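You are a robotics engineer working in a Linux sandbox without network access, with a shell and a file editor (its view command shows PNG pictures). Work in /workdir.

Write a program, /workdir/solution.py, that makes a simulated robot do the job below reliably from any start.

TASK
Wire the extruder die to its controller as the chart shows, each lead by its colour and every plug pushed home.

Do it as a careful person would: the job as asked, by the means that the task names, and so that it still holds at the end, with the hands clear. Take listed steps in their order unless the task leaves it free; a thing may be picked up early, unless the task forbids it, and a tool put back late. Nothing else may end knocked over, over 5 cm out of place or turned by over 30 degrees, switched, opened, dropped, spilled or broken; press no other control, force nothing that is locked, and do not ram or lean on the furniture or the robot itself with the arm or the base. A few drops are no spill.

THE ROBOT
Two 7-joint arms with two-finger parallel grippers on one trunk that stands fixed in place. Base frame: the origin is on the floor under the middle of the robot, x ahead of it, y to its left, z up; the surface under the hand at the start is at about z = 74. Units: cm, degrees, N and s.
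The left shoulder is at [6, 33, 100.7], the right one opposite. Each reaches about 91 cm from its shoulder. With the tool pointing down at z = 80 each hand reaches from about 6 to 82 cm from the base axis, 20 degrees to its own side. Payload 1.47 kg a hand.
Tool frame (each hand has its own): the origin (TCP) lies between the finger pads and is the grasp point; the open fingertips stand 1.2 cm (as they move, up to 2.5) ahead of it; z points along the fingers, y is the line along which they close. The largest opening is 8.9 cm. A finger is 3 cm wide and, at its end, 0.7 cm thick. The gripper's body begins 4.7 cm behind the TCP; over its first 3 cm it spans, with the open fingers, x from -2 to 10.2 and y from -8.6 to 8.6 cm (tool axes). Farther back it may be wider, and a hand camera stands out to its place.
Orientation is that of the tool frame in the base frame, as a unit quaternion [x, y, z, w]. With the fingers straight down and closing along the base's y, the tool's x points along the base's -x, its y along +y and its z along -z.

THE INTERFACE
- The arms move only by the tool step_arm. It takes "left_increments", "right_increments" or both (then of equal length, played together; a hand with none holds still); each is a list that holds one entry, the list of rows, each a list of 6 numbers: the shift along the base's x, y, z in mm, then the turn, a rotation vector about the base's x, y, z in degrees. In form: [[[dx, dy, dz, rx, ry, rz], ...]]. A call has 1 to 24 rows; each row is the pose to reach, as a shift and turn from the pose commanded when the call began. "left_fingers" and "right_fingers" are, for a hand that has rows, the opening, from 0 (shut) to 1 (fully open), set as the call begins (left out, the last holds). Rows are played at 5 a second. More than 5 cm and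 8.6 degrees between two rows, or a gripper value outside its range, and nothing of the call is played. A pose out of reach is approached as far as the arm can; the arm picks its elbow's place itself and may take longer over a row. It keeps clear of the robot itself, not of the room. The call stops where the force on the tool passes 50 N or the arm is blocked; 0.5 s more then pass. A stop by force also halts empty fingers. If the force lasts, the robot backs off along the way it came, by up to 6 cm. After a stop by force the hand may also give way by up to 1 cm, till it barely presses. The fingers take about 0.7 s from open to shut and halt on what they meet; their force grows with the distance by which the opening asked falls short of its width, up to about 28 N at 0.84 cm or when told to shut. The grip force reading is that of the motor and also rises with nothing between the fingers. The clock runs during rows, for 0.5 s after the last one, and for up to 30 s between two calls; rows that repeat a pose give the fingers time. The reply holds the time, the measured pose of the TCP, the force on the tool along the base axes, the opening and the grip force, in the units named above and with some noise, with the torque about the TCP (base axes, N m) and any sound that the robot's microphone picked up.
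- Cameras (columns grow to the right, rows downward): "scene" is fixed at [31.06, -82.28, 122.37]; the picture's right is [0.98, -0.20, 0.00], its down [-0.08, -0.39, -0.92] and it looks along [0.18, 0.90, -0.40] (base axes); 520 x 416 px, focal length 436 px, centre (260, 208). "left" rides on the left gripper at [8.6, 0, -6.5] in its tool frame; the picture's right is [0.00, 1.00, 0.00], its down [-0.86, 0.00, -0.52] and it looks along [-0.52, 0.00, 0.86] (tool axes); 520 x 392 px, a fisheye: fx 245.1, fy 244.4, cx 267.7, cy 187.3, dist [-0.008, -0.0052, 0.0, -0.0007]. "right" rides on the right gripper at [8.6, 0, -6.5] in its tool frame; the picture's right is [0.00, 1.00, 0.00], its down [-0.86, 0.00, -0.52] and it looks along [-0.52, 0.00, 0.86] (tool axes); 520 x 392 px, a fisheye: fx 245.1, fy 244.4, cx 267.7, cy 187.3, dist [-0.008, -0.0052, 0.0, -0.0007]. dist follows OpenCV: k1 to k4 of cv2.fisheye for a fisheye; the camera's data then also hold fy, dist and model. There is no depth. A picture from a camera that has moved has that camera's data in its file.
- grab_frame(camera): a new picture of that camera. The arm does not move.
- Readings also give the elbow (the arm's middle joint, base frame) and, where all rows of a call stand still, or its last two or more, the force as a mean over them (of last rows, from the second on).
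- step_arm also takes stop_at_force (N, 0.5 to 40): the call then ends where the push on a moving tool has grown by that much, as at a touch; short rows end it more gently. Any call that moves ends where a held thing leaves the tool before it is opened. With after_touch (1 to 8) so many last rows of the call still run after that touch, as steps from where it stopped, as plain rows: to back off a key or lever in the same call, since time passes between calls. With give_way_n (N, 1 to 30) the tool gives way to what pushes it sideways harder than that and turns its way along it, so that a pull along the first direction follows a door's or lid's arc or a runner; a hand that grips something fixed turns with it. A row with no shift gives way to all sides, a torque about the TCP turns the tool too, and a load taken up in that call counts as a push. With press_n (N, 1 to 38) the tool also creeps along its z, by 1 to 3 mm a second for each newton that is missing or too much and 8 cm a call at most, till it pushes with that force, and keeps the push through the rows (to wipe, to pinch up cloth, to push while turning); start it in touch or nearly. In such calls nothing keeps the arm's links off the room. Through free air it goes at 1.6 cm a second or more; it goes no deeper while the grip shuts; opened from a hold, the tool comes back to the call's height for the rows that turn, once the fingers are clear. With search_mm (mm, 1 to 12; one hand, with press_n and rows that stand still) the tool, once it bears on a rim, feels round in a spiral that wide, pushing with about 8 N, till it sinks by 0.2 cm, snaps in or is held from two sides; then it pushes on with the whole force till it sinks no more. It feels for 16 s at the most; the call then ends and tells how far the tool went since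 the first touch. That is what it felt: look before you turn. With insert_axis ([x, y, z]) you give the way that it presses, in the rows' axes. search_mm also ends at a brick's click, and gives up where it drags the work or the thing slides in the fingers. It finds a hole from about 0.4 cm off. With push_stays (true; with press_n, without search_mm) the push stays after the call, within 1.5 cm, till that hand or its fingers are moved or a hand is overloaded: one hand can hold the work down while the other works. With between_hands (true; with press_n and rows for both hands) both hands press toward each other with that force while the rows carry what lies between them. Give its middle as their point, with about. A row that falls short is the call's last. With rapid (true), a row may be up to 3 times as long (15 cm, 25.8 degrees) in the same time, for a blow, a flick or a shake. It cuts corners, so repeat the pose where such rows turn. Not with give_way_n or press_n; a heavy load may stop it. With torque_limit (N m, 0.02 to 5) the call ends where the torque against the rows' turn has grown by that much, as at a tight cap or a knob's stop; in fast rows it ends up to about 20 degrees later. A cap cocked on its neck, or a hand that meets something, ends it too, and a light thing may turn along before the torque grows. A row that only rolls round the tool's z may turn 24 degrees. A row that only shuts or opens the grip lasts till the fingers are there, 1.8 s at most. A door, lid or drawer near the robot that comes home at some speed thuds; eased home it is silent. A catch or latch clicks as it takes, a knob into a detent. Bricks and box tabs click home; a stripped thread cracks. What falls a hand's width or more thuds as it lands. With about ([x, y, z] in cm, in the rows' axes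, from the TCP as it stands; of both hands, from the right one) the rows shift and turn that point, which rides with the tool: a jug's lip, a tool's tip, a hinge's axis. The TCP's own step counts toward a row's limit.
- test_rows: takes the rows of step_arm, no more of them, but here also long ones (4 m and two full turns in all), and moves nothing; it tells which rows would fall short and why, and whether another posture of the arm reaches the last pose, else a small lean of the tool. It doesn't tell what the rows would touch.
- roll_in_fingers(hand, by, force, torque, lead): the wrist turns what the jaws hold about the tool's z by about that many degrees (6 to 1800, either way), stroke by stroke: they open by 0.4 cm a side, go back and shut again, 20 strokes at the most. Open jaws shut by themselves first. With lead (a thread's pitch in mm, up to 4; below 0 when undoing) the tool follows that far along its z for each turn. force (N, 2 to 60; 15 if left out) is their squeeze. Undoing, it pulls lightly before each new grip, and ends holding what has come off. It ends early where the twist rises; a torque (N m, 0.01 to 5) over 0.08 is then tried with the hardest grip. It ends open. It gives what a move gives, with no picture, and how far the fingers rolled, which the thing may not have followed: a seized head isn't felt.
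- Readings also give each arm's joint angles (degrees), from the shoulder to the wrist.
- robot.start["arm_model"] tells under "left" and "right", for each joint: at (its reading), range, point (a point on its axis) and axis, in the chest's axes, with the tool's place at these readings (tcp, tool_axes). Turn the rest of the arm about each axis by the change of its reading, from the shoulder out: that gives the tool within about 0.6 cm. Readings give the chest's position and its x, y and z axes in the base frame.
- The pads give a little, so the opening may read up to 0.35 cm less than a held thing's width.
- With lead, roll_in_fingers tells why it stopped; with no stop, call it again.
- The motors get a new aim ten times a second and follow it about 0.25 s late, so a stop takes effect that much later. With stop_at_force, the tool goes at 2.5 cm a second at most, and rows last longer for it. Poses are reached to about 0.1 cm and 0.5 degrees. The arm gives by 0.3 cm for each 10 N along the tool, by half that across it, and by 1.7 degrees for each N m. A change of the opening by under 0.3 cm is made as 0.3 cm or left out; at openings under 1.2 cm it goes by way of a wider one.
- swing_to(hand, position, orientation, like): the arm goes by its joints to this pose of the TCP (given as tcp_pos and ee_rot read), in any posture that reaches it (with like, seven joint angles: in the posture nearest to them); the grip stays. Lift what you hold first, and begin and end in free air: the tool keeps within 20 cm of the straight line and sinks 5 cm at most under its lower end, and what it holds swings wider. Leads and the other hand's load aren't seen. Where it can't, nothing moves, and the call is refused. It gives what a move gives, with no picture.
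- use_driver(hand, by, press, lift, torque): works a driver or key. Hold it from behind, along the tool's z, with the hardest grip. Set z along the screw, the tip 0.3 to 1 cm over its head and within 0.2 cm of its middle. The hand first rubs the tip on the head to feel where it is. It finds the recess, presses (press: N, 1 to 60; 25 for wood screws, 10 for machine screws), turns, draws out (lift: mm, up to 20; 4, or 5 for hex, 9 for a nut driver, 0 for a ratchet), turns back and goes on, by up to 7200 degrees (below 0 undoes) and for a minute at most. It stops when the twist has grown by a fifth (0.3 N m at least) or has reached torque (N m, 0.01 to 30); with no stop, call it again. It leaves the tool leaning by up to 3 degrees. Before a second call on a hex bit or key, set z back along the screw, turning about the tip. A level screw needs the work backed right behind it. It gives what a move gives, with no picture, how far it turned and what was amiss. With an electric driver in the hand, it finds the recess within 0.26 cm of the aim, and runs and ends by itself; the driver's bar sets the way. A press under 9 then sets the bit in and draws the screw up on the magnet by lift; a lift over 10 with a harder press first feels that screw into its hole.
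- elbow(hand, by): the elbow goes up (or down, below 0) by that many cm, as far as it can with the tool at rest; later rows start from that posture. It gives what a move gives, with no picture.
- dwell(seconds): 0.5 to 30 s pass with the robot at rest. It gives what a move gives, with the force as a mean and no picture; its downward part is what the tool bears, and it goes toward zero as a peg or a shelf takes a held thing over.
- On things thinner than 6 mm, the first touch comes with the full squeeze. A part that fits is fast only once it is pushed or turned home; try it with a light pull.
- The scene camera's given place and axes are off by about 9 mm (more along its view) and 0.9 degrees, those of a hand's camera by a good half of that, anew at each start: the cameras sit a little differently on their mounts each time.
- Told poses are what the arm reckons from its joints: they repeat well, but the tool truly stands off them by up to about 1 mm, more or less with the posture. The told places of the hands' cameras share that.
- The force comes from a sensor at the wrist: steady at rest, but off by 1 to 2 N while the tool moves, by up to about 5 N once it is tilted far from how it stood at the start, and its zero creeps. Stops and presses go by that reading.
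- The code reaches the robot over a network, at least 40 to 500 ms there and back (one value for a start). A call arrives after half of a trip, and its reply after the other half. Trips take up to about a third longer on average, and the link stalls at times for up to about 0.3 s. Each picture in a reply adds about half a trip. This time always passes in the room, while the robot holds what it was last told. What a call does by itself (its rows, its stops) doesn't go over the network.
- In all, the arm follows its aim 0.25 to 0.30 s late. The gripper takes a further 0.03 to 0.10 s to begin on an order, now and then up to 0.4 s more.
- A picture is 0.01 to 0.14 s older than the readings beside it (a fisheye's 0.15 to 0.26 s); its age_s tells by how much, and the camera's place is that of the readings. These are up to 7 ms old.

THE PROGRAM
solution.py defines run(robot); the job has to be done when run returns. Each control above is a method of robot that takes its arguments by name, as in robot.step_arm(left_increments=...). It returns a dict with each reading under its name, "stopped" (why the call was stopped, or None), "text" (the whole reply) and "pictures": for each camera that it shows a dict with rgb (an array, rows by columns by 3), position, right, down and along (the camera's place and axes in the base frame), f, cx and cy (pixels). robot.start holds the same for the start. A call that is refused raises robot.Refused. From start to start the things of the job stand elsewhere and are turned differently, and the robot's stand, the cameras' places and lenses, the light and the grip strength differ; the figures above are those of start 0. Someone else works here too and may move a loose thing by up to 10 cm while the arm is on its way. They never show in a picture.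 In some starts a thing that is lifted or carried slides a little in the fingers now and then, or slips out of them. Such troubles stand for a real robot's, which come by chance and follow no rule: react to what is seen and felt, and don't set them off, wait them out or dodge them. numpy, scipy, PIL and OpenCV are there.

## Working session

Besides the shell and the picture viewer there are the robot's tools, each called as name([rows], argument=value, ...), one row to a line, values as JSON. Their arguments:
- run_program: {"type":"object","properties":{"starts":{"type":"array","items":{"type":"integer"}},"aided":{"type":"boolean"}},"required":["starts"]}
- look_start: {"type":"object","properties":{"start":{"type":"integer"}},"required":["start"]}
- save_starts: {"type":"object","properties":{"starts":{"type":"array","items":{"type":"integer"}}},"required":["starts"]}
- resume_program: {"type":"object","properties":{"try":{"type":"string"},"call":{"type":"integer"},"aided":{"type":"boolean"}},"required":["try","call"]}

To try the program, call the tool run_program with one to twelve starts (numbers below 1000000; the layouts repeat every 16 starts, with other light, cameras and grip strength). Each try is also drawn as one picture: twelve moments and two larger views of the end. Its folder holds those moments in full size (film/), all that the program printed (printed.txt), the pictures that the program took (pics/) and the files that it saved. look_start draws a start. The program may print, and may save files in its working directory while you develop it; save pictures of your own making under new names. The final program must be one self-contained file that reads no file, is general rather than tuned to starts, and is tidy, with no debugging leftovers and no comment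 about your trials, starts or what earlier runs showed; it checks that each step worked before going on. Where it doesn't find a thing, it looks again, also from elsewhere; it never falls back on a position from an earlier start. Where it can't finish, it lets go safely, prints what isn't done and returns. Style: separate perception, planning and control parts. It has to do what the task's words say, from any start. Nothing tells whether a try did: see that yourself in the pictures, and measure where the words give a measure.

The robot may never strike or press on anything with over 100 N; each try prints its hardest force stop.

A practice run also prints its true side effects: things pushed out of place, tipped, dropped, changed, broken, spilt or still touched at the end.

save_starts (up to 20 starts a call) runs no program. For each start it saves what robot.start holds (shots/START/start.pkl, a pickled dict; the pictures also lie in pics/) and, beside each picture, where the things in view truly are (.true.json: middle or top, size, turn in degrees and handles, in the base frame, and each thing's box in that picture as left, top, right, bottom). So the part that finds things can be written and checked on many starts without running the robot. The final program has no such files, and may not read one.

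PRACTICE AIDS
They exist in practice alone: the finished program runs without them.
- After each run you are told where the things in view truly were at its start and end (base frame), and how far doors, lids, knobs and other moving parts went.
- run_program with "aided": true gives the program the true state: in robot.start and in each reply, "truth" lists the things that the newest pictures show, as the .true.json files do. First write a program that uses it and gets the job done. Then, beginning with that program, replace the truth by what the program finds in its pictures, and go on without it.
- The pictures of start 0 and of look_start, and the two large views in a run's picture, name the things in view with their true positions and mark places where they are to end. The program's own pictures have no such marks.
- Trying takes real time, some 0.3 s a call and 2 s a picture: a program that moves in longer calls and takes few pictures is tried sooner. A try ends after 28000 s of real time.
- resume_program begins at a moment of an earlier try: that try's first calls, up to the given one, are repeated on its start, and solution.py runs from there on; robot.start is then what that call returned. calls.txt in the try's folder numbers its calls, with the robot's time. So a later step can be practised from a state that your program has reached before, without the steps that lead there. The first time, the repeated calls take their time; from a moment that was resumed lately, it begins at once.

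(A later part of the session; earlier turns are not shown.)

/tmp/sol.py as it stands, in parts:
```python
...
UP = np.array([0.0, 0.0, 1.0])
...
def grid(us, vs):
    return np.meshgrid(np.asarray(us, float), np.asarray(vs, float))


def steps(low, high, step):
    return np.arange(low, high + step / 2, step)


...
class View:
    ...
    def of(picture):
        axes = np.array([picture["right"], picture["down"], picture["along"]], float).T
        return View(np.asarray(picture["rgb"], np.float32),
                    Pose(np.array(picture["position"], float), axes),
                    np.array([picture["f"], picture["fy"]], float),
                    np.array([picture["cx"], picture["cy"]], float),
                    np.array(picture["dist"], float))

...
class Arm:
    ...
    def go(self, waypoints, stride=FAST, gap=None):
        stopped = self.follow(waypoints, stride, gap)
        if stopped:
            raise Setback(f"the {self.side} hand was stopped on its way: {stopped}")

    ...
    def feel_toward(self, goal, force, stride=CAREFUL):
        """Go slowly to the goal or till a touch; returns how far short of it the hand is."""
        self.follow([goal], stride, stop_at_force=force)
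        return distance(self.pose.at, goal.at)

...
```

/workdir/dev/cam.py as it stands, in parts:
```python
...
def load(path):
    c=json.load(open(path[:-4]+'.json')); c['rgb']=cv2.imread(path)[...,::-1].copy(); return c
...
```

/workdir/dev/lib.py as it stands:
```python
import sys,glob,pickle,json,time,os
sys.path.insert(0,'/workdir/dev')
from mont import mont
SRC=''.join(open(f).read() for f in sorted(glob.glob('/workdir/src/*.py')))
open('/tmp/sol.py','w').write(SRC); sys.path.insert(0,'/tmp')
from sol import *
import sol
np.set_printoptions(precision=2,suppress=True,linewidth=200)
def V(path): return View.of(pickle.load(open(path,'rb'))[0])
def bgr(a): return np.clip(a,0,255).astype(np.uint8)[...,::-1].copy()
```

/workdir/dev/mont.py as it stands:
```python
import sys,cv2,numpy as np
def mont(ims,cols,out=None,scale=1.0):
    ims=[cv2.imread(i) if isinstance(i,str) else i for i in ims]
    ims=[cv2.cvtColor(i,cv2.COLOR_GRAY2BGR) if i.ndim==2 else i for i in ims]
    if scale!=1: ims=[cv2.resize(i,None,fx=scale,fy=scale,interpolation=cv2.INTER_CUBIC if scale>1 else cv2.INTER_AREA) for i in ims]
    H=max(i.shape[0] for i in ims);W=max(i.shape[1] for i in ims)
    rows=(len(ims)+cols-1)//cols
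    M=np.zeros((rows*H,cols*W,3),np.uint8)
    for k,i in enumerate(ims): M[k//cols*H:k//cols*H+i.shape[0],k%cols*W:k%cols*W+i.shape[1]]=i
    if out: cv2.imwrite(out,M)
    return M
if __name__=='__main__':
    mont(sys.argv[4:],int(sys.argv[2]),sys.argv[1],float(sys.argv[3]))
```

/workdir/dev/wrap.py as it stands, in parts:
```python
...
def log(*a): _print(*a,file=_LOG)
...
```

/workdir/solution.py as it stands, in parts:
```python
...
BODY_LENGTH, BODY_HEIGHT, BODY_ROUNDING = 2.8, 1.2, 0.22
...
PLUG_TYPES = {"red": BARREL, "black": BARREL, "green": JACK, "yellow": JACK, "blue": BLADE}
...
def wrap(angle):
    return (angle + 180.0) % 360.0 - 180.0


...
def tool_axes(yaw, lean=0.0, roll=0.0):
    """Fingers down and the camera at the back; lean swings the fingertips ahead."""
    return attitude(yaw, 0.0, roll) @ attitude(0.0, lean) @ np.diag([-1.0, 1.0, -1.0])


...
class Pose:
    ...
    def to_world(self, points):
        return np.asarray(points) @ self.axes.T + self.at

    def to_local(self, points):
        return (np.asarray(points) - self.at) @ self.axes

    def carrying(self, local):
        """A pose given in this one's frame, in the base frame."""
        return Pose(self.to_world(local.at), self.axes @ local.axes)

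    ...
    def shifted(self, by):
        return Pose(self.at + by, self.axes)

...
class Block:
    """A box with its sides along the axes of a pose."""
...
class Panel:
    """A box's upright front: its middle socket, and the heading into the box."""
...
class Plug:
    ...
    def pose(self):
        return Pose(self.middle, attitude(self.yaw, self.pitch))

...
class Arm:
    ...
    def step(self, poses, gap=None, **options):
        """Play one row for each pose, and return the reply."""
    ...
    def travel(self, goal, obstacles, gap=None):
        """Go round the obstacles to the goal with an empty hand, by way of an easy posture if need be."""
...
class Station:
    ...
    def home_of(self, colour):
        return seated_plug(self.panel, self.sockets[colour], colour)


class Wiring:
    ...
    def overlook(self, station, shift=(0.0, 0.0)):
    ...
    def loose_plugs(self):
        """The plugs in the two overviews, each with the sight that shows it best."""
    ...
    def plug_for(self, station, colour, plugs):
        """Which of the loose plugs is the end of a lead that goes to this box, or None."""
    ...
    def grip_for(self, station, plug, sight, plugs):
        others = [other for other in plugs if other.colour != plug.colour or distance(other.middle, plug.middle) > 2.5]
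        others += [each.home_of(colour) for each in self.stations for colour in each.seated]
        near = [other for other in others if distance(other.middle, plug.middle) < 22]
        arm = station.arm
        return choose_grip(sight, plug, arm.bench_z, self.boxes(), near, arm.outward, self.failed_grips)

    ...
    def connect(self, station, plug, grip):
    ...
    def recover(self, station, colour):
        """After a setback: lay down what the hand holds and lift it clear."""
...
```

View /tmp/m.png

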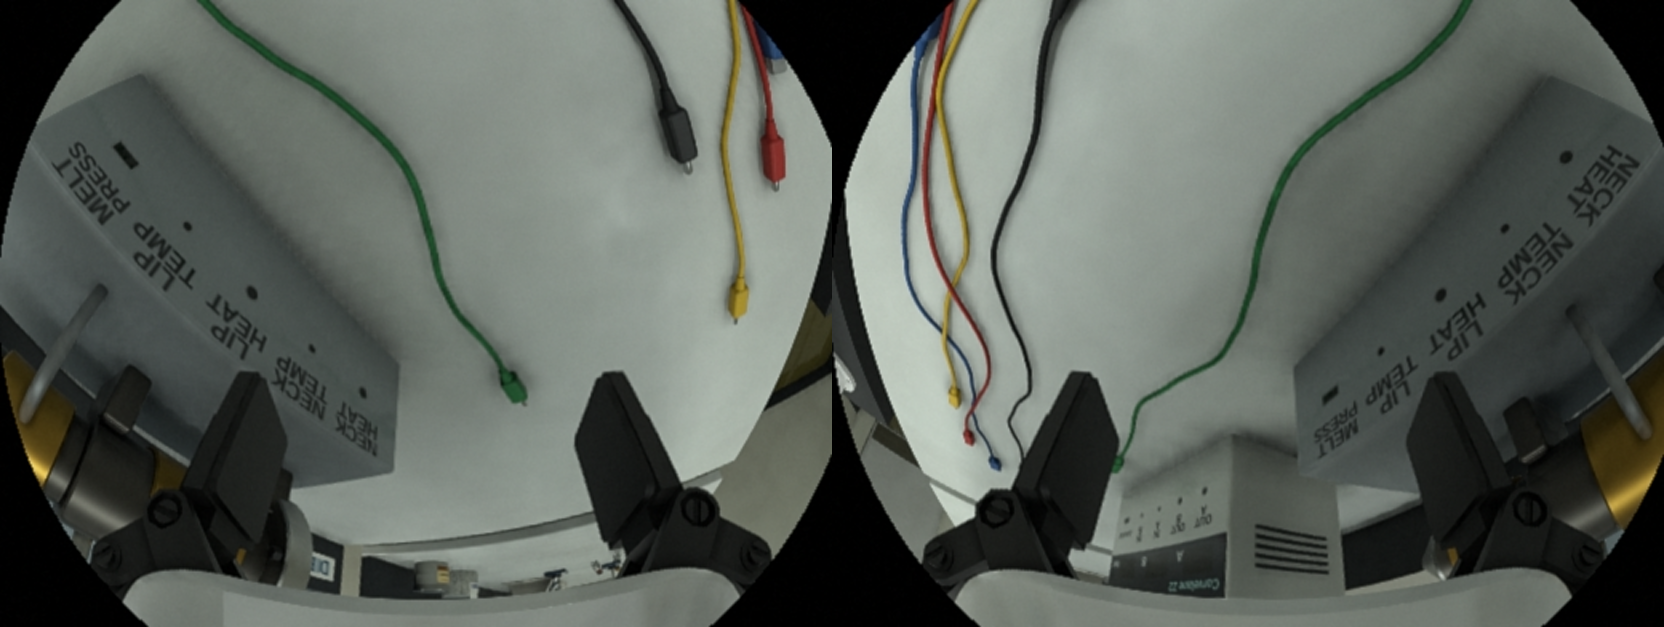

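```bash
cd /workdir && cat > dev/exp.sh <<'EOF'
#!/bin/sh
# dev/exp.sh file : solution = src + wrap + helpers + file (defines exp(job,robot))
cd /workdir; cat src/*.py dev/wrap.py > solution.py
cat >> solution.py <<'EOT'
def loadjob(robot,run):
    job=Wiring(robot)
    for st,(m,y,mount,bz,lab,ar,so,nm) in zip(job.stations,_pk.load(open(f'/workdir/runs/{run}/cal.pk','rb'))):
        st.panel=Panel(m,y); st.arm.mount=mount; st.arm.bench_z=bz; st.labels=lab; st.hole_areas=ar; st.sockets=so; st.name=nm
        st.arm.easy_posture=[69.1,-32.1,-28.3,118.6,-14.6,90.4,-135.5]
    return job
def _run(robot): exp(robot)
EOT
cat $1 >> solution.py; python3 -m py_compile solution.py && echo built exp
EOF
chmod +x dev/exp.sh; cat > dev/x1.py <<'EOF'
_hb=hand_blocks
def hand_blocks(tool,gap):
    b=_hb(tool,gap); b[8]=Block(tool,(-3.0,-7.3,-16.0),(3.0,7.3,-7.0)); return b
def exp(robot):
    job=loadjob(robot,'011_start4'); L,Rr=job.stations; a=Rr.arm
    for k,yaw in enumerate((-10,-100,-175)):
        a.travel(Pose(np.array([38.,-46,98]),tool_axes(yaw)),[],2.6)
        p=robot.r.grab_frame(camera='scene')['pictures']['scene']; _pk.dump((p,a.pose.at,a.pose.axes,a.gap),open(f'hand{k}.pkl','wb'))
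    def ph(self,station,colour,held):
        arm, inward = station.arm, station.panel.inward
        tip = arm.pose.carrying(held).to_world([BODY_LENGTH / 2 + PLUG_TYPES[colour].pin, 0.0, 0.0])
        def show(t,r): log('   #',t,'off',station.home_of(colour).pose.to_local(arm.pose.carrying(held).at),'F %.1f'%(-arm.force@inward),arm.force,'snap' in r['text'],r['stopped'])
        r=arm.step([arm.pose]*3,press_n=9.0,search_mm=5.0,insert_axis=inward.tolist(),about=(tip-arm.pose.at).tolist()); show('search',r)
        for k in range(16):
            r=arm.step([arm.pose.shifted(0.08*inward)]*3); show(k,r)
            if station.home_of(colour).pose.to_local(arm.pose.carrying(held).at)[0]>0.35 or -arm.force@inward>32: break
        r=arm.step([arm.pose.shifted(-0.5*inward)]*3); show('relax',r)
        return True
    Wiring.push_home=ph
    for st,c in ((Rr,'green'),(Rr,'blue'),(L,'red')):
        for _ in range(3):
            for s in job.stations: job.overlook(s)
            P=job.loose_plugs(); e=job.plug_for(st,c,P); g=job.grip_for(st,*e,[p for p,_ in P])
            try: job.connect(st,e[0],g)
            except Setback as x: log('SETBACK',x); job.recover(st,c); break
            if c in st.seated: break
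EOF
dev/exp.sh dev/x1.py
```

```text
built exp
```

resume_program(try="011_start4", call=46, aided=true)

```text
start 4: the program ran to its end; ended at 263 s after 109 calls; force stops 0; side effects: none; picture: runs/012_start4/film.png
truly, at the start (base frame, cm): yellow lead middle [38.7, -5.4, 74.2]; yellow plug middle [43.0, 20.5, 74.6], turned -8.0 degrees; yellow plug middle [34.4, -31.4, 74.6], turned 171.0 degrees; red lead middle [42.7, 5.5, 74.3]; red plug middle [39.2, 31.3, 74.6], turned 8.0 degrees; red plug middle [46.1, -20.4, 74.6], turned -173.0 degrees; blue lead middle [54.2, -3.3, 74.4]; blue plug middle [50.2, 22.4, 74.6], turned 10.0 degrees; blue plug middle [59.1, -28.9, 74.6], turned -170.0 degrees; green lead middle [53.1, -6.0, 74.2]; green plug middle [55.6, 20.2, 74.6], turned -5.0 degrees; green plug middle [50.6, -32.2, 74.6], turned 174.0 degrees; black lead middle [57.6, 6.2, 74.2]; black plug middle [56.7, 32.3, 74.6], turned 6.0 degrees; black plug middle [57.9, -19.9, 74.6], turned -179.0 degrees; extruder die middle [70.5, 13.6, 85.7], turned -90.0 degrees
truly, at the end (base frame, cm): yellow lead middle [38.7, -5.4, 74.2]; yellow plug middle [43.0, 20.5, 74.6], turned -9.0 degrees; yellow plug middle [34.4, -31.4, 74.6], turned 171.0 degrees; red lead middle [48.0, 4.6, 75.2]; red plug middle [62.6, 21.6, 78.9], turned -90.0 degrees; red plug middle [46.1, -20.4, 74.6], turned -172.0 degrees; blue lead middle [52.0, -3.6, 75.3]; blue plug middle [50.2, 22.4, 74.6], turned 10.0 degrees; blue plug middle [62.9, -23.7, 78.9], turned -85.0 degrees; green lead middle [52.7, -4.4, 75.1]; green plug middle [55.6, 20.5, 74.6], turned -2.0 degrees; green plug middle [62.9, -19.7, 78.9], turned -85.0 degrees; black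 lead middle [57.6, 6.2, 74.2]; black plug middle [56.7, 32.3, 74.6], turned 6.0 degrees; black plug middle [57.8, -19.9, 74.6], turned -179.0 degrees; extruder die middle [70.5, 13.6, 85.7], turned -90.0 degrees
```

```bash
cd /workdir && grep -E '^   #|PUSH|SETB|END' runs/012_start4/log.txt | sed -E 's/ +/ /g; s/False None//; s/stopped in row.*hand\): //' | cut -c1-100; cd dev; cat > t_hand.py <<'EOF'
from lib import *
ims=[]
for k in range(3):
    p,at,ax,gap=pickle.load(open(f'../runs/012_start4/hand{k}.pkl','rb')); tool=Pose(at,ax)
    A=np.array([p['right'],p['down'],p['along']]); 
    def proj(X): l=(X-np.array(p['position']))@A.T; return (l[...,:2]/l[...,2:]*p['f']+[p['cx'],p['cy']]).astype(np.float32)
    u,w=grid(steps(-13,13,0.05),steps(-30,4,0.05))
    P=np.stack([u*0,u,w] if k==1 and 0 or k!=0 and False else ([u,u*0,w] if k!=1 else [u*0,u,w]),-1)
    q=proj(tool.to_world(P)); im=bgr(cv2.remap(p['rgb'],q[...,0],q[...,1],cv2.INTER_CUBIC)*1.2)
    for a in range(-12,13,2): cv2.line(im,(int((a+13)*20),0),(int((a+13)*20),680),(0,0,255) if a%6==0 else (150,150,255),1) if a%6==0 else None; cv2.putText(im,str(a),(int((a+13)*20)-5,675),0,0.4,(0,0,255))
    for a in range(-30,4,2): cv2.putText(im,str(a)+'-',(0,int((a+30)*20)+4),0,0.4,(0,0,255))
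    ims.append(im)
mont(ims,3,'/tmp/m.png')
EOF
python3 t_hand.py
```

```text
 # search off [-0.39 -0.06 -0.08] F 1.3 [-1.3 -0.4 0.8] False it sank and bears again, or is held fr
 # 0 off [-0.4 -0.06 -0.07] F 2.9 [-2.8 -0.9 1.1] 
 # 1 off [-0.39 -0.06 -0.07] F 5.6 [-5.6 -0.5 2.3] 
 # 2 off [-0.39 -0.06 -0.07] F 5.6 [-5.6 -0.5 2.3] 
 # 3 off [-0.39 -0.07 -0.06] F 8.0 [-7.9 -1.1 3.3] 
 # 4 off [-0.39 -0.06 -0.06] F 11.2 [-11.1 -2.2 5.8] 
 # 5 off [-0.39 -0.06 -0.07] F 13.6 [-13.4 -2.8 6.9] 
 # 6 off [-0.35 -0.07 -0.06] F 15.6 [-15.5 -2.4 7.8] 
 # 7 off [-0.35 -0.07 -0.06] F 15.9 [-15.8 -2.3 7.8] 
 # 8 off [ 0.01 -0.05 -0.06] F 9.3 [-9.2 -1.6 4.9] True None
 # 9 off [ 0.01 -0.05 -0.06] F 11.1 [-11. -1.9 5.4] 
 # 10 off [ 0.02 -0.06 -0.05] F 13.5 [-13.3 -2.4 6.5] 
 # 11 off [ 0.02 -0.05 -0.05] F 13.5 [-13.3 -2.6 6.6] 
 # 12 off [ 0.02 -0.05 -0.05] F 16.5 [-16.3 -2.7 7.8] 
 # 13 off [ 0.03 -0.05 -0.05] F 18.6 [-18.4 -2.9 8.6] 
 # 14 off [ 0.02 -0.05 -0.04] F 21.1 [-20.9 -3.6 9.5] 
 # 15 off [ 0.02 -0.05 -0.04] F 21.1 [-20.8 -3.9 9.3] 
 # relax off [ 0.03 -0.05 -0.05] F 11.2 [-11.1 -2. 5.1] 
 # search off [-0.36 -0.07 -0.02] F 0.7 [-0.7 0.5 -0.1] False it sank and bears again, or is held fr
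 # 0 off [-0.36 -0.06 -0.01] F 3.1 [-3.1 -0.3 1.2] 
 # 1 off [-0.36 -0.07 -0. ] F 6.1 [-6.1 -0.3 2.3] 
 # 2 off [-0.36 -0.06 -0.01] F 9.8 [-9.7 -1.1 5. ] 
 # 3 off [-0.36 -0.06 -0.01] F 9.7 [-9.6 -1.2 5. ] 
 # 4 off [-0.36 -0.07 0. ] F 10.8 [-10.7 -1.7 4.5] 
 # 5 off [-0.35 -0.06 -0.01] F 14.2 [-14. -2.5 7.1] 
 # 6 off [-0.35 -0.06 -0.01] F 14.8 [-14.7 -1.7 7.4] 
 # 7 off [-0. -0.09 -0.01] F 9.3 [-9.3 -0.9 4.5] True None
 # 8 off [ 0.06 -0.07 -0.01] F 9.4 [-9.3 -1.2 3.5] 
 # 9 off [ 0.08 -0.07 -0. ] F 11.3 [-11.2 -1.3 5.4] 
 # 10 off [ 0.09 -0.07 -0.01] F 13.7 [-13.6 -1.9 6.8] 
 # 11 off [ 0.09 -0.07 -0.01] F 13.8 [-13.7 -2.1 6.6] 
 # 12 off [ 0.09 -0.07 0. ] F 16.4 [-16.3 -1.6 8.2] 
 # 13 off [ 0.1 -0.07 -0. ] F 18.8 [-18.7 -2.2 8.9] 
 # 14 off [ 0.09 -0.05 -0.01] F 21.1 [-20.9 -3. 9.8] 
 # 15 off [ 0.09 -0.05 -0.01] F 21.1 [-20.9 -3. 9.9] 
 # relax off [ 0.08 -0.06 -0.03] F 11.4 [-11.3 -1.4 5.7] 
 # search off [-0.34 0.05 0. ] F 0.7 [-0.7 0.3 -0.2] False it sank and bears again, or is held from 
 # 0 off [-0.34 0.05 0.01] F 3.3 [-3.3 1.3 1.6] 
 # 1 off [-0.34 0.06 0.01] F 5.3 [-5.3 1.2 2.5] 
 # 2 off [-0.34 0.06 0.01] F 5.3 [-5.3 1.2 2.4] 
 # 3 off [-0.34 0.06 0.01] F 7.2 [-7.2 1.1 3.1] 
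 # 4 off [-0.33 0.05 0.02] F 10.4 [-10.4 2.1 4.8] 
 # 5 off [-0.33 0.05 0.02] F 10.4 [-10.4 2. 4.8] 
 # 6 off [-0.33 0.05 0.02] F 12.4 [-12.4 1.9 5.6] 
 # 7 off [ 0.02 0.04 -0. ] F 8.8 [-8.8 2.2 4.8] True None
 # 8 off [0.13 0.05 0.02] F 9.0 [-9. 1.8 3.9] 
 # 9 off [0.13 0.05 0.02] F 9.0 [-9. 1.8 3.7] 
 # 10 off [0.12 0.05 0.03] F 10.6 [-10.6 2.1 4.4] 
 # 11 off [0.13 0.05 0.03] F 12.9 [-12.9 2.1 5.3] 
 # 12 off [0.13 0.06 0.02] F 15.9 [-15.9 2.8 6.6] 
 # 13 off [0.13 0.06 0.02] F 15.8 [-15.8 2.7 6.6] 
 # 14 off [0.13 0.06 0.02] F 18.8 [-18.8 3. 8.9] 
 # 15 off [0.14 0.06 0.03] F 19.8 [-19.8 2.6 8.3] 
 # relax off [0.14 0.05 0.01] F 9.9 [-9.9 2.6 5.1] 
END real 316 s, clock 263, calls 106, pics 12
```

View /tmp/m.png

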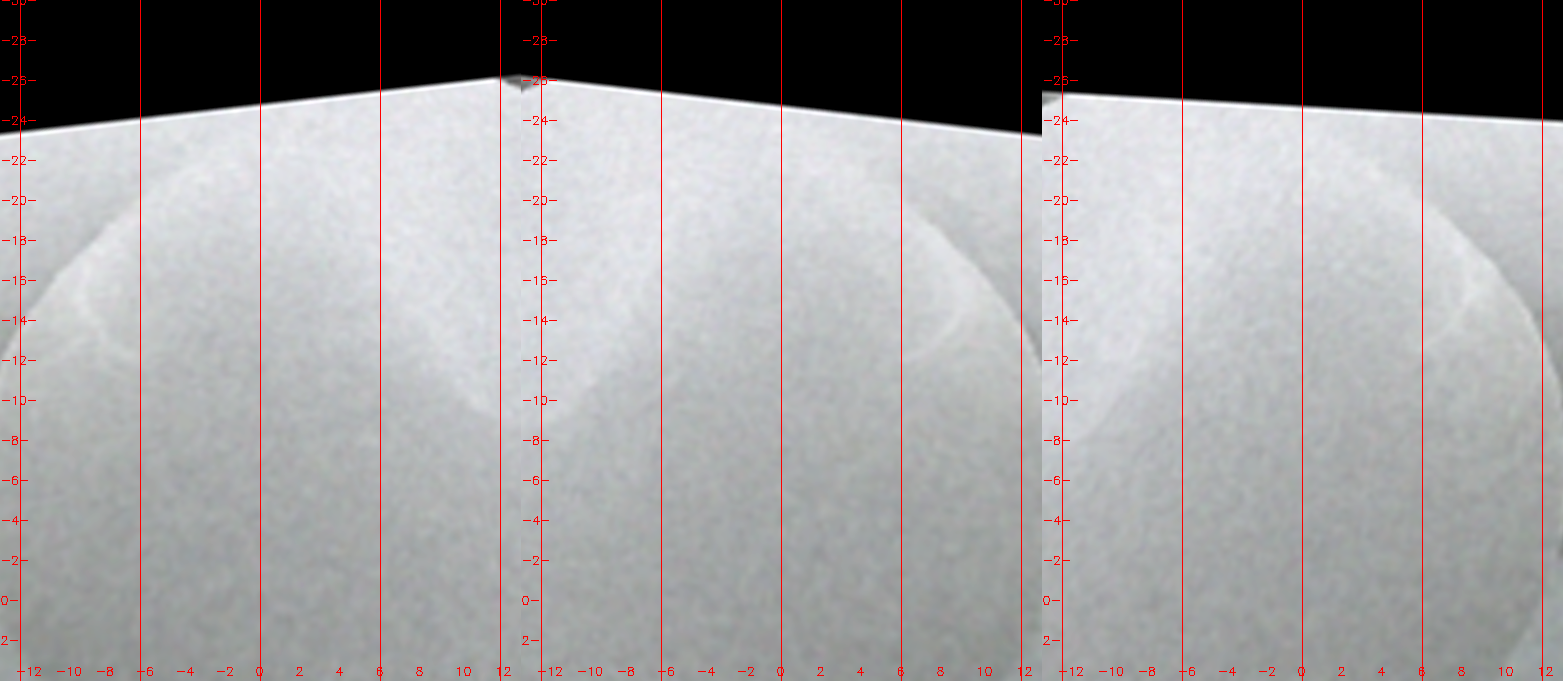

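```bash
cd /workdir
cat > dev/x2.py <<'EOF'
def exp(robot):
    a=Arm(robot,'right'); l=Arm(robot,'left'); l.go([Pose(np.array([40.,35,108]),tool_axes(0))])
    for k,yaw in enumerate((-10,-100)):
        a.travel(Pose(np.array([38.,-42,97]),tool_axes(yaw)),[],2.6)
        p=robot.r.grab_frame(camera='scene')['pictures']['scene']; _pk.dump((p,a.pose.at,a.pose.axes,a.gap),open(f'hand{k}.pkl','wb'))
    P=Panel(np.array([56.27,-11.33,78.9]),-5.75)
    for turn in (-90,0):
        a.go([Pose(P.at(8,10,9),tool_axes(P.yaw+turn))])
        for z in (-2,-4,-6,-7.5,-9,-10.3,-11.6):
            up=88.4+z-78.9
            a.go([Pose(P.at(8,up,7.5 if turn else 6.5),tool_axes(P.yaw+turn))],2.0)
            a.feel_toward(Pose(P.at(8,up,1.0),tool_axes(P.yaw+turn)),2.5,0.3)
            log('   #',turn,z,'%.2f'%((P.middle-a.pose.at)@P.inward),a.force)
            a.go([Pose(P.at(8,up,7.5 if turn else 6.5),tool_axes(P.yaw+turn))],2.0)
    a.go([a.pose.shifted(20*UP)])
EOF
dev/exp.sh dev/x2.py
```

```text
built exp
```

run_program(starts=[0], aided=true)

```text
start 0: the program ran to its end; ended at 88 s after 50 calls; force stops 0; side effects: none; picture: runs/013_start0/film.png
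truly, at the start (base frame, cm): yellow lead middle [31.9, 10.9, 74.3]; yellow plug middle [30.3, 37.2, 74.6], turned 3.0 degrees; yellow plug middle [33.2, -15.4, 74.6], turned -179.0 degrees; red lead middle [32.9, 0.4, 74.4]; red plug middle [28.3, 26.3, 74.6], turned 7.0 degrees; red plug middle [34.7, -25.4, 74.6], turned -173.0 degrees; blue lead middle [32.3, -6.1, 74.2]; blue plug middle [27.7, 19.0, 74.6], turned 4.0 degrees; blue plug middle [38.6, -31.1, 74.6], turned -168.0 degrees; green lead middle [49.8, 12.0, 74.2]; green plug middle [48.0, 38.3, 74.6], turned 4.0 degrees; green plug middle [51.8, -14.2, 74.6], turned -176.0 degrees; black lead middle [38.8, -2.4, 74.2]; black plug middle [35.0, 23.4, 74.6], turned 9.0 degrees; black plug middle [42.8, -28.2, 74.6], turned -171.0 degrees; heater controller middle [62.8, -11.9, 81.2], turned -96.0 degrees
truly, at the end (base frame, cm): yellow lead middle [31.9, 10.9, 74.3]; yellow plug middle [30.3, 37.2, 74.6], turned 3.0 degrees; yellow plug middle [33.2, -15.4, 74.6], turned -179.0 degrees; red lead middle [32.9, 0.4, 74.4]; red plug middle [28.3, 26.3, 74.6], turned 7.0 degrees; red plug middle [34.7, -25.4, 74.6], turned -173.0 degrees; blue lead middle [32.3, -6.1, 74.2]; blue plug middle [27.7, 19.0, 74.6], turned 4.0 degrees; blue plug middle [38.6, -31.1, 74.6], turned -168.0 degrees; green lead middle [49.8, 12.0, 74.2]; green plug middle [48.0, 38.3, 74.6], turned 4.0 degrees; green plug middle [51.8, -14.2, 74.6], turned -176.0 degrees; black lead middle [38.8, -2.4, 74.2]; black plug middle [35.0, 23.4, 74.6], turned 9.0 degrees; black plug middle [42.8, -28.2, 74.6], turned -171.0 degrees; heater controller middle [62.8, -11.9, 81.2], turned -96.0 degrees
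```

```bash
cd /workdir && grep -E '^   #|END|Error' runs/013_start0/log.txt; cd dev; sed -i 's/012_start4/013_start0/; s/range(3)/range(2)/' t_hand.py; python3 t_hand.py
```

```text
   # -90 -2 3.08 [-0.4 -0.2  1.1]
   # -90 -4 5.90 [0.2 0.  0.1]
   # -90 -6 6.36 [-0.4  0.   0. ]
   # -90 -7.5 6.35 [-0.9  0.   0.5]
   # -90 -9 6.37 [-0.9  0.2  0.7]
   # -90 -10.3 6.37 [-1.1 -0.1  0.4]
   # -90 -11.6 6.36 [-0.4  0.1  0.1]
   # 0 -2 1.55 [-0.2 -0.1  0. ]
   # 0 -4 1.54 [-0.2  0.1  0. ]
   # 0 -6 2.14 [ 0.  -0.1 -0.2]
   # 0 -7.5 2.38 [ 0.2 -0.1 -0.2]
   # 0 -9 5.43 [ 0.  -0.4 -0.2]
   # 0 -10.3 5.42 [-0.1 -0.5  0. ]
   # 0 -11.6 5.42 [ 0.1 -0.3 -0.1]
END real 93 s, clock 88, calls 48, pics 0
```

View /tmp/m.png

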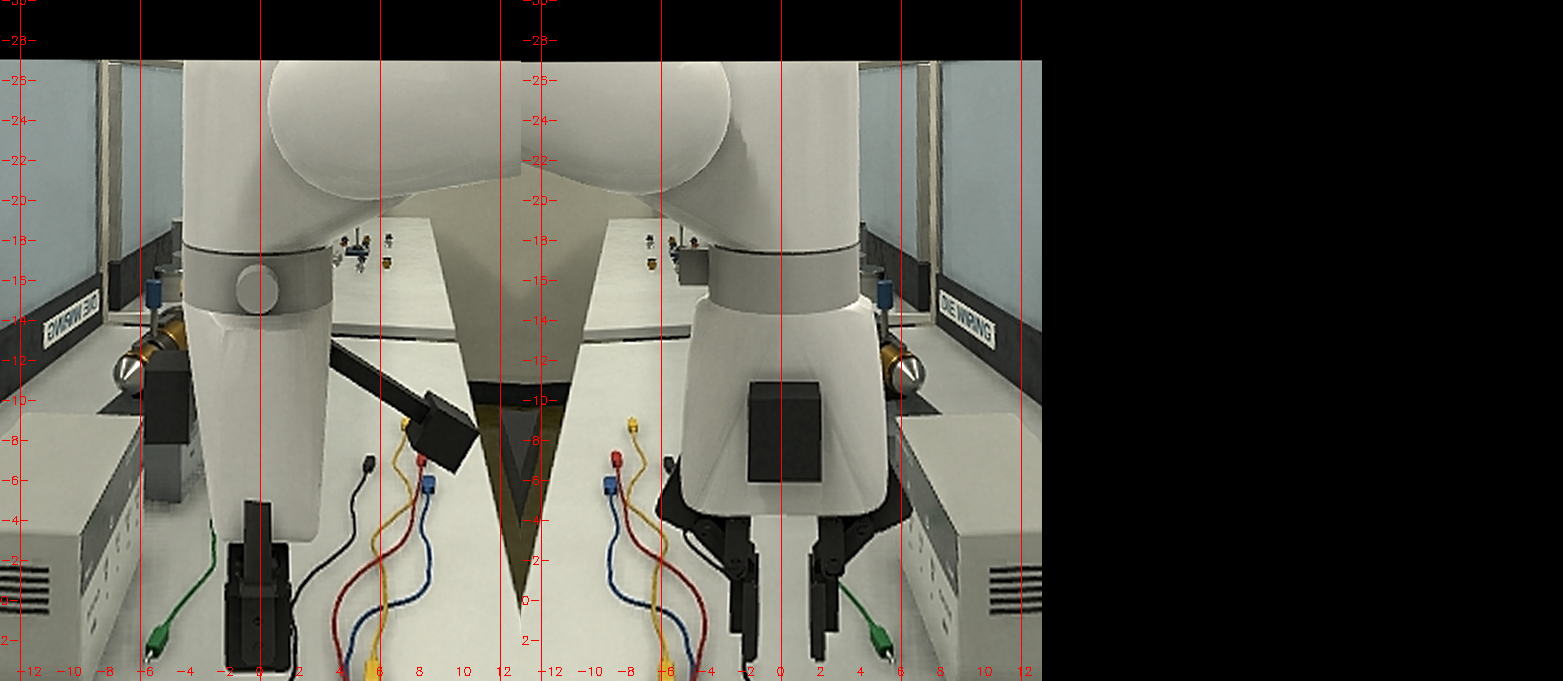

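```bash
cd /workdir && wc -l src/*.py && cat src/a_head.py
```

```text
  248 src/a_head.py
  147 src/b_panel.py
  197 src/c_plug.py
  120 src/d_chart.py
  182 src/e_plan.py
   99 src/f_arm.py
  355 src/g_job.py
 1348 total
"""Wire the extruder die to its controller as the chart shows.

Units are cm and degrees in the robot's base frame. The file has four parts:
geometry, perception (pictures in, places out), planning (places in, poses out)
and control (the only part that talks to the robot).
"""
import functools
import itertools
from dataclasses import dataclass, field, replace

import cv2
import numpy as np
from scipy import ndimage
from scipy.optimize import least_squares
from scipy.spatial import cKDTree
from scipy.spatial.transform import Rotation

# ----------------------------------------------------------------------------
# Sizes of the equipment
# ----------------------------------------------------------------------------
BENCH_Z = 74.0              # rough; each hand feels for the true height
SOCKET_HEIGHT = 4.9         # above the bench
SOCKET_PITCH = 4.0
SOCKETS = 5
BOX_WIDTH, BOX_DEPTH, BOX_HEIGHT = 23.0, 13.0, 14.4
TOP_HEIGHT, TOP_SETBACK = 24.0, 2.2     # the die's barrel and sensor
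LEAD_LENGTH = 52.0

BODY_LENGTH, BODY_HEIGHT, BODY_ROUNDING = 2.8, 1.2, 0.22
RELIEF_LENGTH, RELIEF_RADII = 1.05, (0.39, 0.27)
CABLE_RADIUS = 0.22


@dataclass(frozen=True)
class PlugType:
    width: float            # of the body
    pin: float              # length of the metal part
    hole: float             # area of its socket's mouth
    flat: bool              # it fits only with its broad side up


BARREL = PlugType(1.3, 0.95, 0.33, False)
JACK = PlugType(1.3, 1.4, 0.16, False)
BLADE = PlugType(1.6, 0.9, 0.73, True)
PLUG_TYPES = {"red": BARREL, "black": BARREL, "green": JACK, "yellow": JACK, "blue": BLADE}
COLOURS = tuple(PLUG_TYPES)

# ----------------------------------------------------------------------------
# Geometry
# ----------------------------------------------------------------------------
UP = np.array([0.0, 0.0, 1.0])


def distance(first, second):
    return np.linalg.norm(np.subtract(first, second), axis=-1)


def heading(yaw):
    return np.array([np.cos(np.radians(yaw)), np.sin(np.radians(yaw)), 0.0])


def yaw_of(direction):
    return np.degrees(np.arctan2(direction[1], direction[0]))


def wrap(angle):
    return (angle + 180.0) % 360.0 - 180.0


def attitude(yaw, pitch=0.0, roll=0.0):
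    """Axes with x along the heading and raised by pitch, then rolled about x."""
    return Rotation.from_euler("ZYX", [yaw, -pitch, roll], degrees=True).as_matrix()


def tool_axes(yaw, lean=0.0, roll=0.0):
    """Fingers down and the camera at the back; lean swings the fingertips ahead."""
    return attitude(yaw, 0.0, roll) @ attitude(0.0, lean) @ np.diag([-1.0, 1.0, -1.0])


@dataclass(frozen=True)
class Pose:
    at: np.ndarray
    axes: np.ndarray

    def to_world(self, points):
        return np.asarray(points) @ self.axes.T + self.at

    def to_local(self, points):
        return (np.asarray(points) - self.at) @ self.axes

    def carrying(self, local):
        """A pose given in this one's frame, in the base frame."""
        return Pose(self.to_world(local.at), self.axes @ local.axes)

    def inverse(self):
        return Pose(-self.at @ self.axes, self.axes.T)

    def shifted(self, by):
        return Pose(self.at + by, self.axes)

    def turn_to(self, other):
        return Rotation.from_matrix(other.axes @ self.axes.T).as_rotvec(degrees=True)

    def toward(self, other, share):
        turn = Rotation.from_rotvec(self.turn_to(other) * share, degrees=True).as_matrix()
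        return Pose(self.at + (other.at - self.at) * share, turn @ self.axes)


def poses_along(waypoints, stride, turn=8.0):
    """Poses from the first waypoint (left out) through the others, in steps of limited size."""
    poses = []
    for start, end in zip(waypoints, waypoints[1:]):
        count = 1 + int(max(distance(start.at, end.at) / stride, np.linalg.norm(start.turn_to(end)) / turn))
        poses += [start.toward(end, k / count) for k in range(1, count + 1)]
    return poses


def grid(us, vs):
    return np.meshgrid(np.asarray(us, float), np.asarray(vs, float))


def steps(low, high, step):
    return np.arange(low, high + step / 2, step)


@dataclass(frozen=True)
class View:
    """A hand camera's picture, with the camera's pose (axes: right, down, along)."""
    rgb: np.ndarray
    pose: Pose
    focal: np.ndarray
    centre: np.ndarray
    dist: np.ndarray

    @staticmethod
    def of(picture):
        axes = np.array([picture["right"], picture["down"], picture["along"]], float).T
        return View(np.asarray(picture["rgb"], np.float32),
                    Pose(np.array(picture["position"], float), axes),
                    np.array([picture["f"], picture["fy"]], float),
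                    np.array([picture["cx"], picture["cy"]], float),
                    np.array(picture["dist"], float))

    def remounted(self, mount):
        """The view with the camera shifted and turned by mount, in its own axes."""
        turn = Rotation.from_rotvec(mount[3:], degrees=True).as_matrix()
        return replace(self, pose=Pose(self.pose.to_world(mount[:3]), self.pose.axes @ turn))

    def _stretch(self, angle):
        return 1 + sum(k * angle ** (2 * i + 2) for i, k in enumerate(self.dist))

    def project(self, points):
        local = self.pose.to_local(points)
        off_axis = np.hypot(local[..., 0], local[..., 1]) + 1e-9
        angle = np.minimum(np.arctan2(off_axis, local[..., 2]), 1.5)
        scale = angle * self._stretch(angle) / off_axis
        return local[..., :2] * scale[..., None] * self.focal + self.centre

    def rays(self, pixels):
        flat = (np.asarray(pixels, float) - self.centre) / self.focal
        radius = np.hypot(flat[..., 0], flat[..., 1]) + 1e-9
        angle = radius
        for _ in range(4):
            angle = radius / self._stretch(angle)
        local = np.concatenate([flat * (np.sin(angle) / radius)[..., None],
                                np.cos(angle)[..., None]], axis=-1)
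        return local @ self.pose.axes.T

    def on_level(self, pixels, z):
        """Where the pixels' rays meet the level plane at height z."""
        rays = self.rays(pixels)
        reach = (z - self.pose.at[2]) / np.minimum(rays[..., 2:], -1e-3)
        return self.pose.at + rays * reach

    def sample(self, image, points, outside=0.0):
        """The values of an image of this view at a 2-D array of world points."""
        pixels = self.project(points).astype(np.float32)
        return cv2.remap(image, pixels[..., 0], pixels[..., 1], cv2.INTER_LINEAR,
                         borderValue=(outside,) * 4)

    @property
    def grey(self):
        return self.rgb.mean(axis=2)


def blur(image, sigma):
    return cv2.GaussianBlur(np.asarray(image, np.float32), (0, 0), sigma)


def disc(radius):
    return cv2.getStructuringElement(cv2.MORPH_ELLIPSE, (2 * radius + 1,) * 2)


def ramp(values, zero, one):
    return np.clip((values - zero) / (one - zero), 0.0, 1.0)


def inside_by(outline, pixels):
    """How far the pixels lie inside the convex hull of the outline's points."""
    hull = outline[cv2.convexHull(outline.astype(np.float32), returnPoints=False)[:, 0]]
    normals = (np.roll(hull, -1, axis=0) - hull)[:, ::-1] * [-1, 1]
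    normals /= np.linalg.norm(normals, axis=1, keepdims=True) + 1e-9
    return (pixels @ normals.T - (hull * normals).sum(axis=1)).min(axis=-1)


@dataclass(frozen=True)
class Block:
    """A box with its sides along the axes of a pose."""
    pose: Pose
    low: tuple
    high: tuple

    def corners(self, margin=0.0):
        spans = zip(np.subtract(self.low, margin), np.add(self.high, margin))
        return self.pose.to_world(np.array(list(itertools.product(*spans))))

    def surface(self, spacing):
        ticks = [np.linspace(a, b, 2 + int((b - a) / spacing)) for a, b in zip(self.low, self.high)]
        points = np.stack(np.meshgrid(*ticks), axis=-1).reshape(-1, 3)
        return self.pose.to_world(points[((points == self.low) | (points == self.high)).any(axis=1)])

    def distance(self, points):
        """From the surface, below 0 inside."""
        local = self.pose.to_local(points)
        beyond = np.maximum(self.low - local, local - self.high)
        return np.linalg.norm(np.maximum(beyond, 0), axis=-1) + np.minimum(beyond.max(axis=-1), 0)


def fingertip_reach(gap):
    """How far the fingertips, which swing on links, stand ahead of the TCP."""
    return np.sqrt(5.5 ** 2 - (gap / 2 - 0.89) ** 2) - 3.0


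def hand_blocks(tool, gap):
    """The shape of a hand: the fingers' parts first, then its body, camera and wrist."""
    tip, half = fingertip_reach(gap), gap / 2
    blocks = []
    for side in (-1, 1):
        for depth, thickness, back, front in ((1.5, 0.75, tip - 1.5, tip), (1.5, 1.4, tip - 3.5, tip - 1.5),
                                              (1.8, 2.6, tip - 4.8, tip - 3.5), (1.8, 4.1, -8.0, tip - 4.8)):
            inner, outer = sorted((side * half, side * (half + thickness)))
            blocks.append(Block(tool, (-depth, inner, back), (depth, outer, front)))
    return blocks + [Block(tool, (-3.0, -5.3, -16.0), (3.0, 5.3, -5.0)),
                     Block(tool, (-5.7, -3.0, -13.0), (0.0, 3.0, -8.0)),
                     Block(tool, (0.0, -2.0, -13.0), (11.0, 2.0, -5.5)),
                     Block(tool, (-5.0, -5.0, -28.0), (5.0, 5.0, -16.0))]
```

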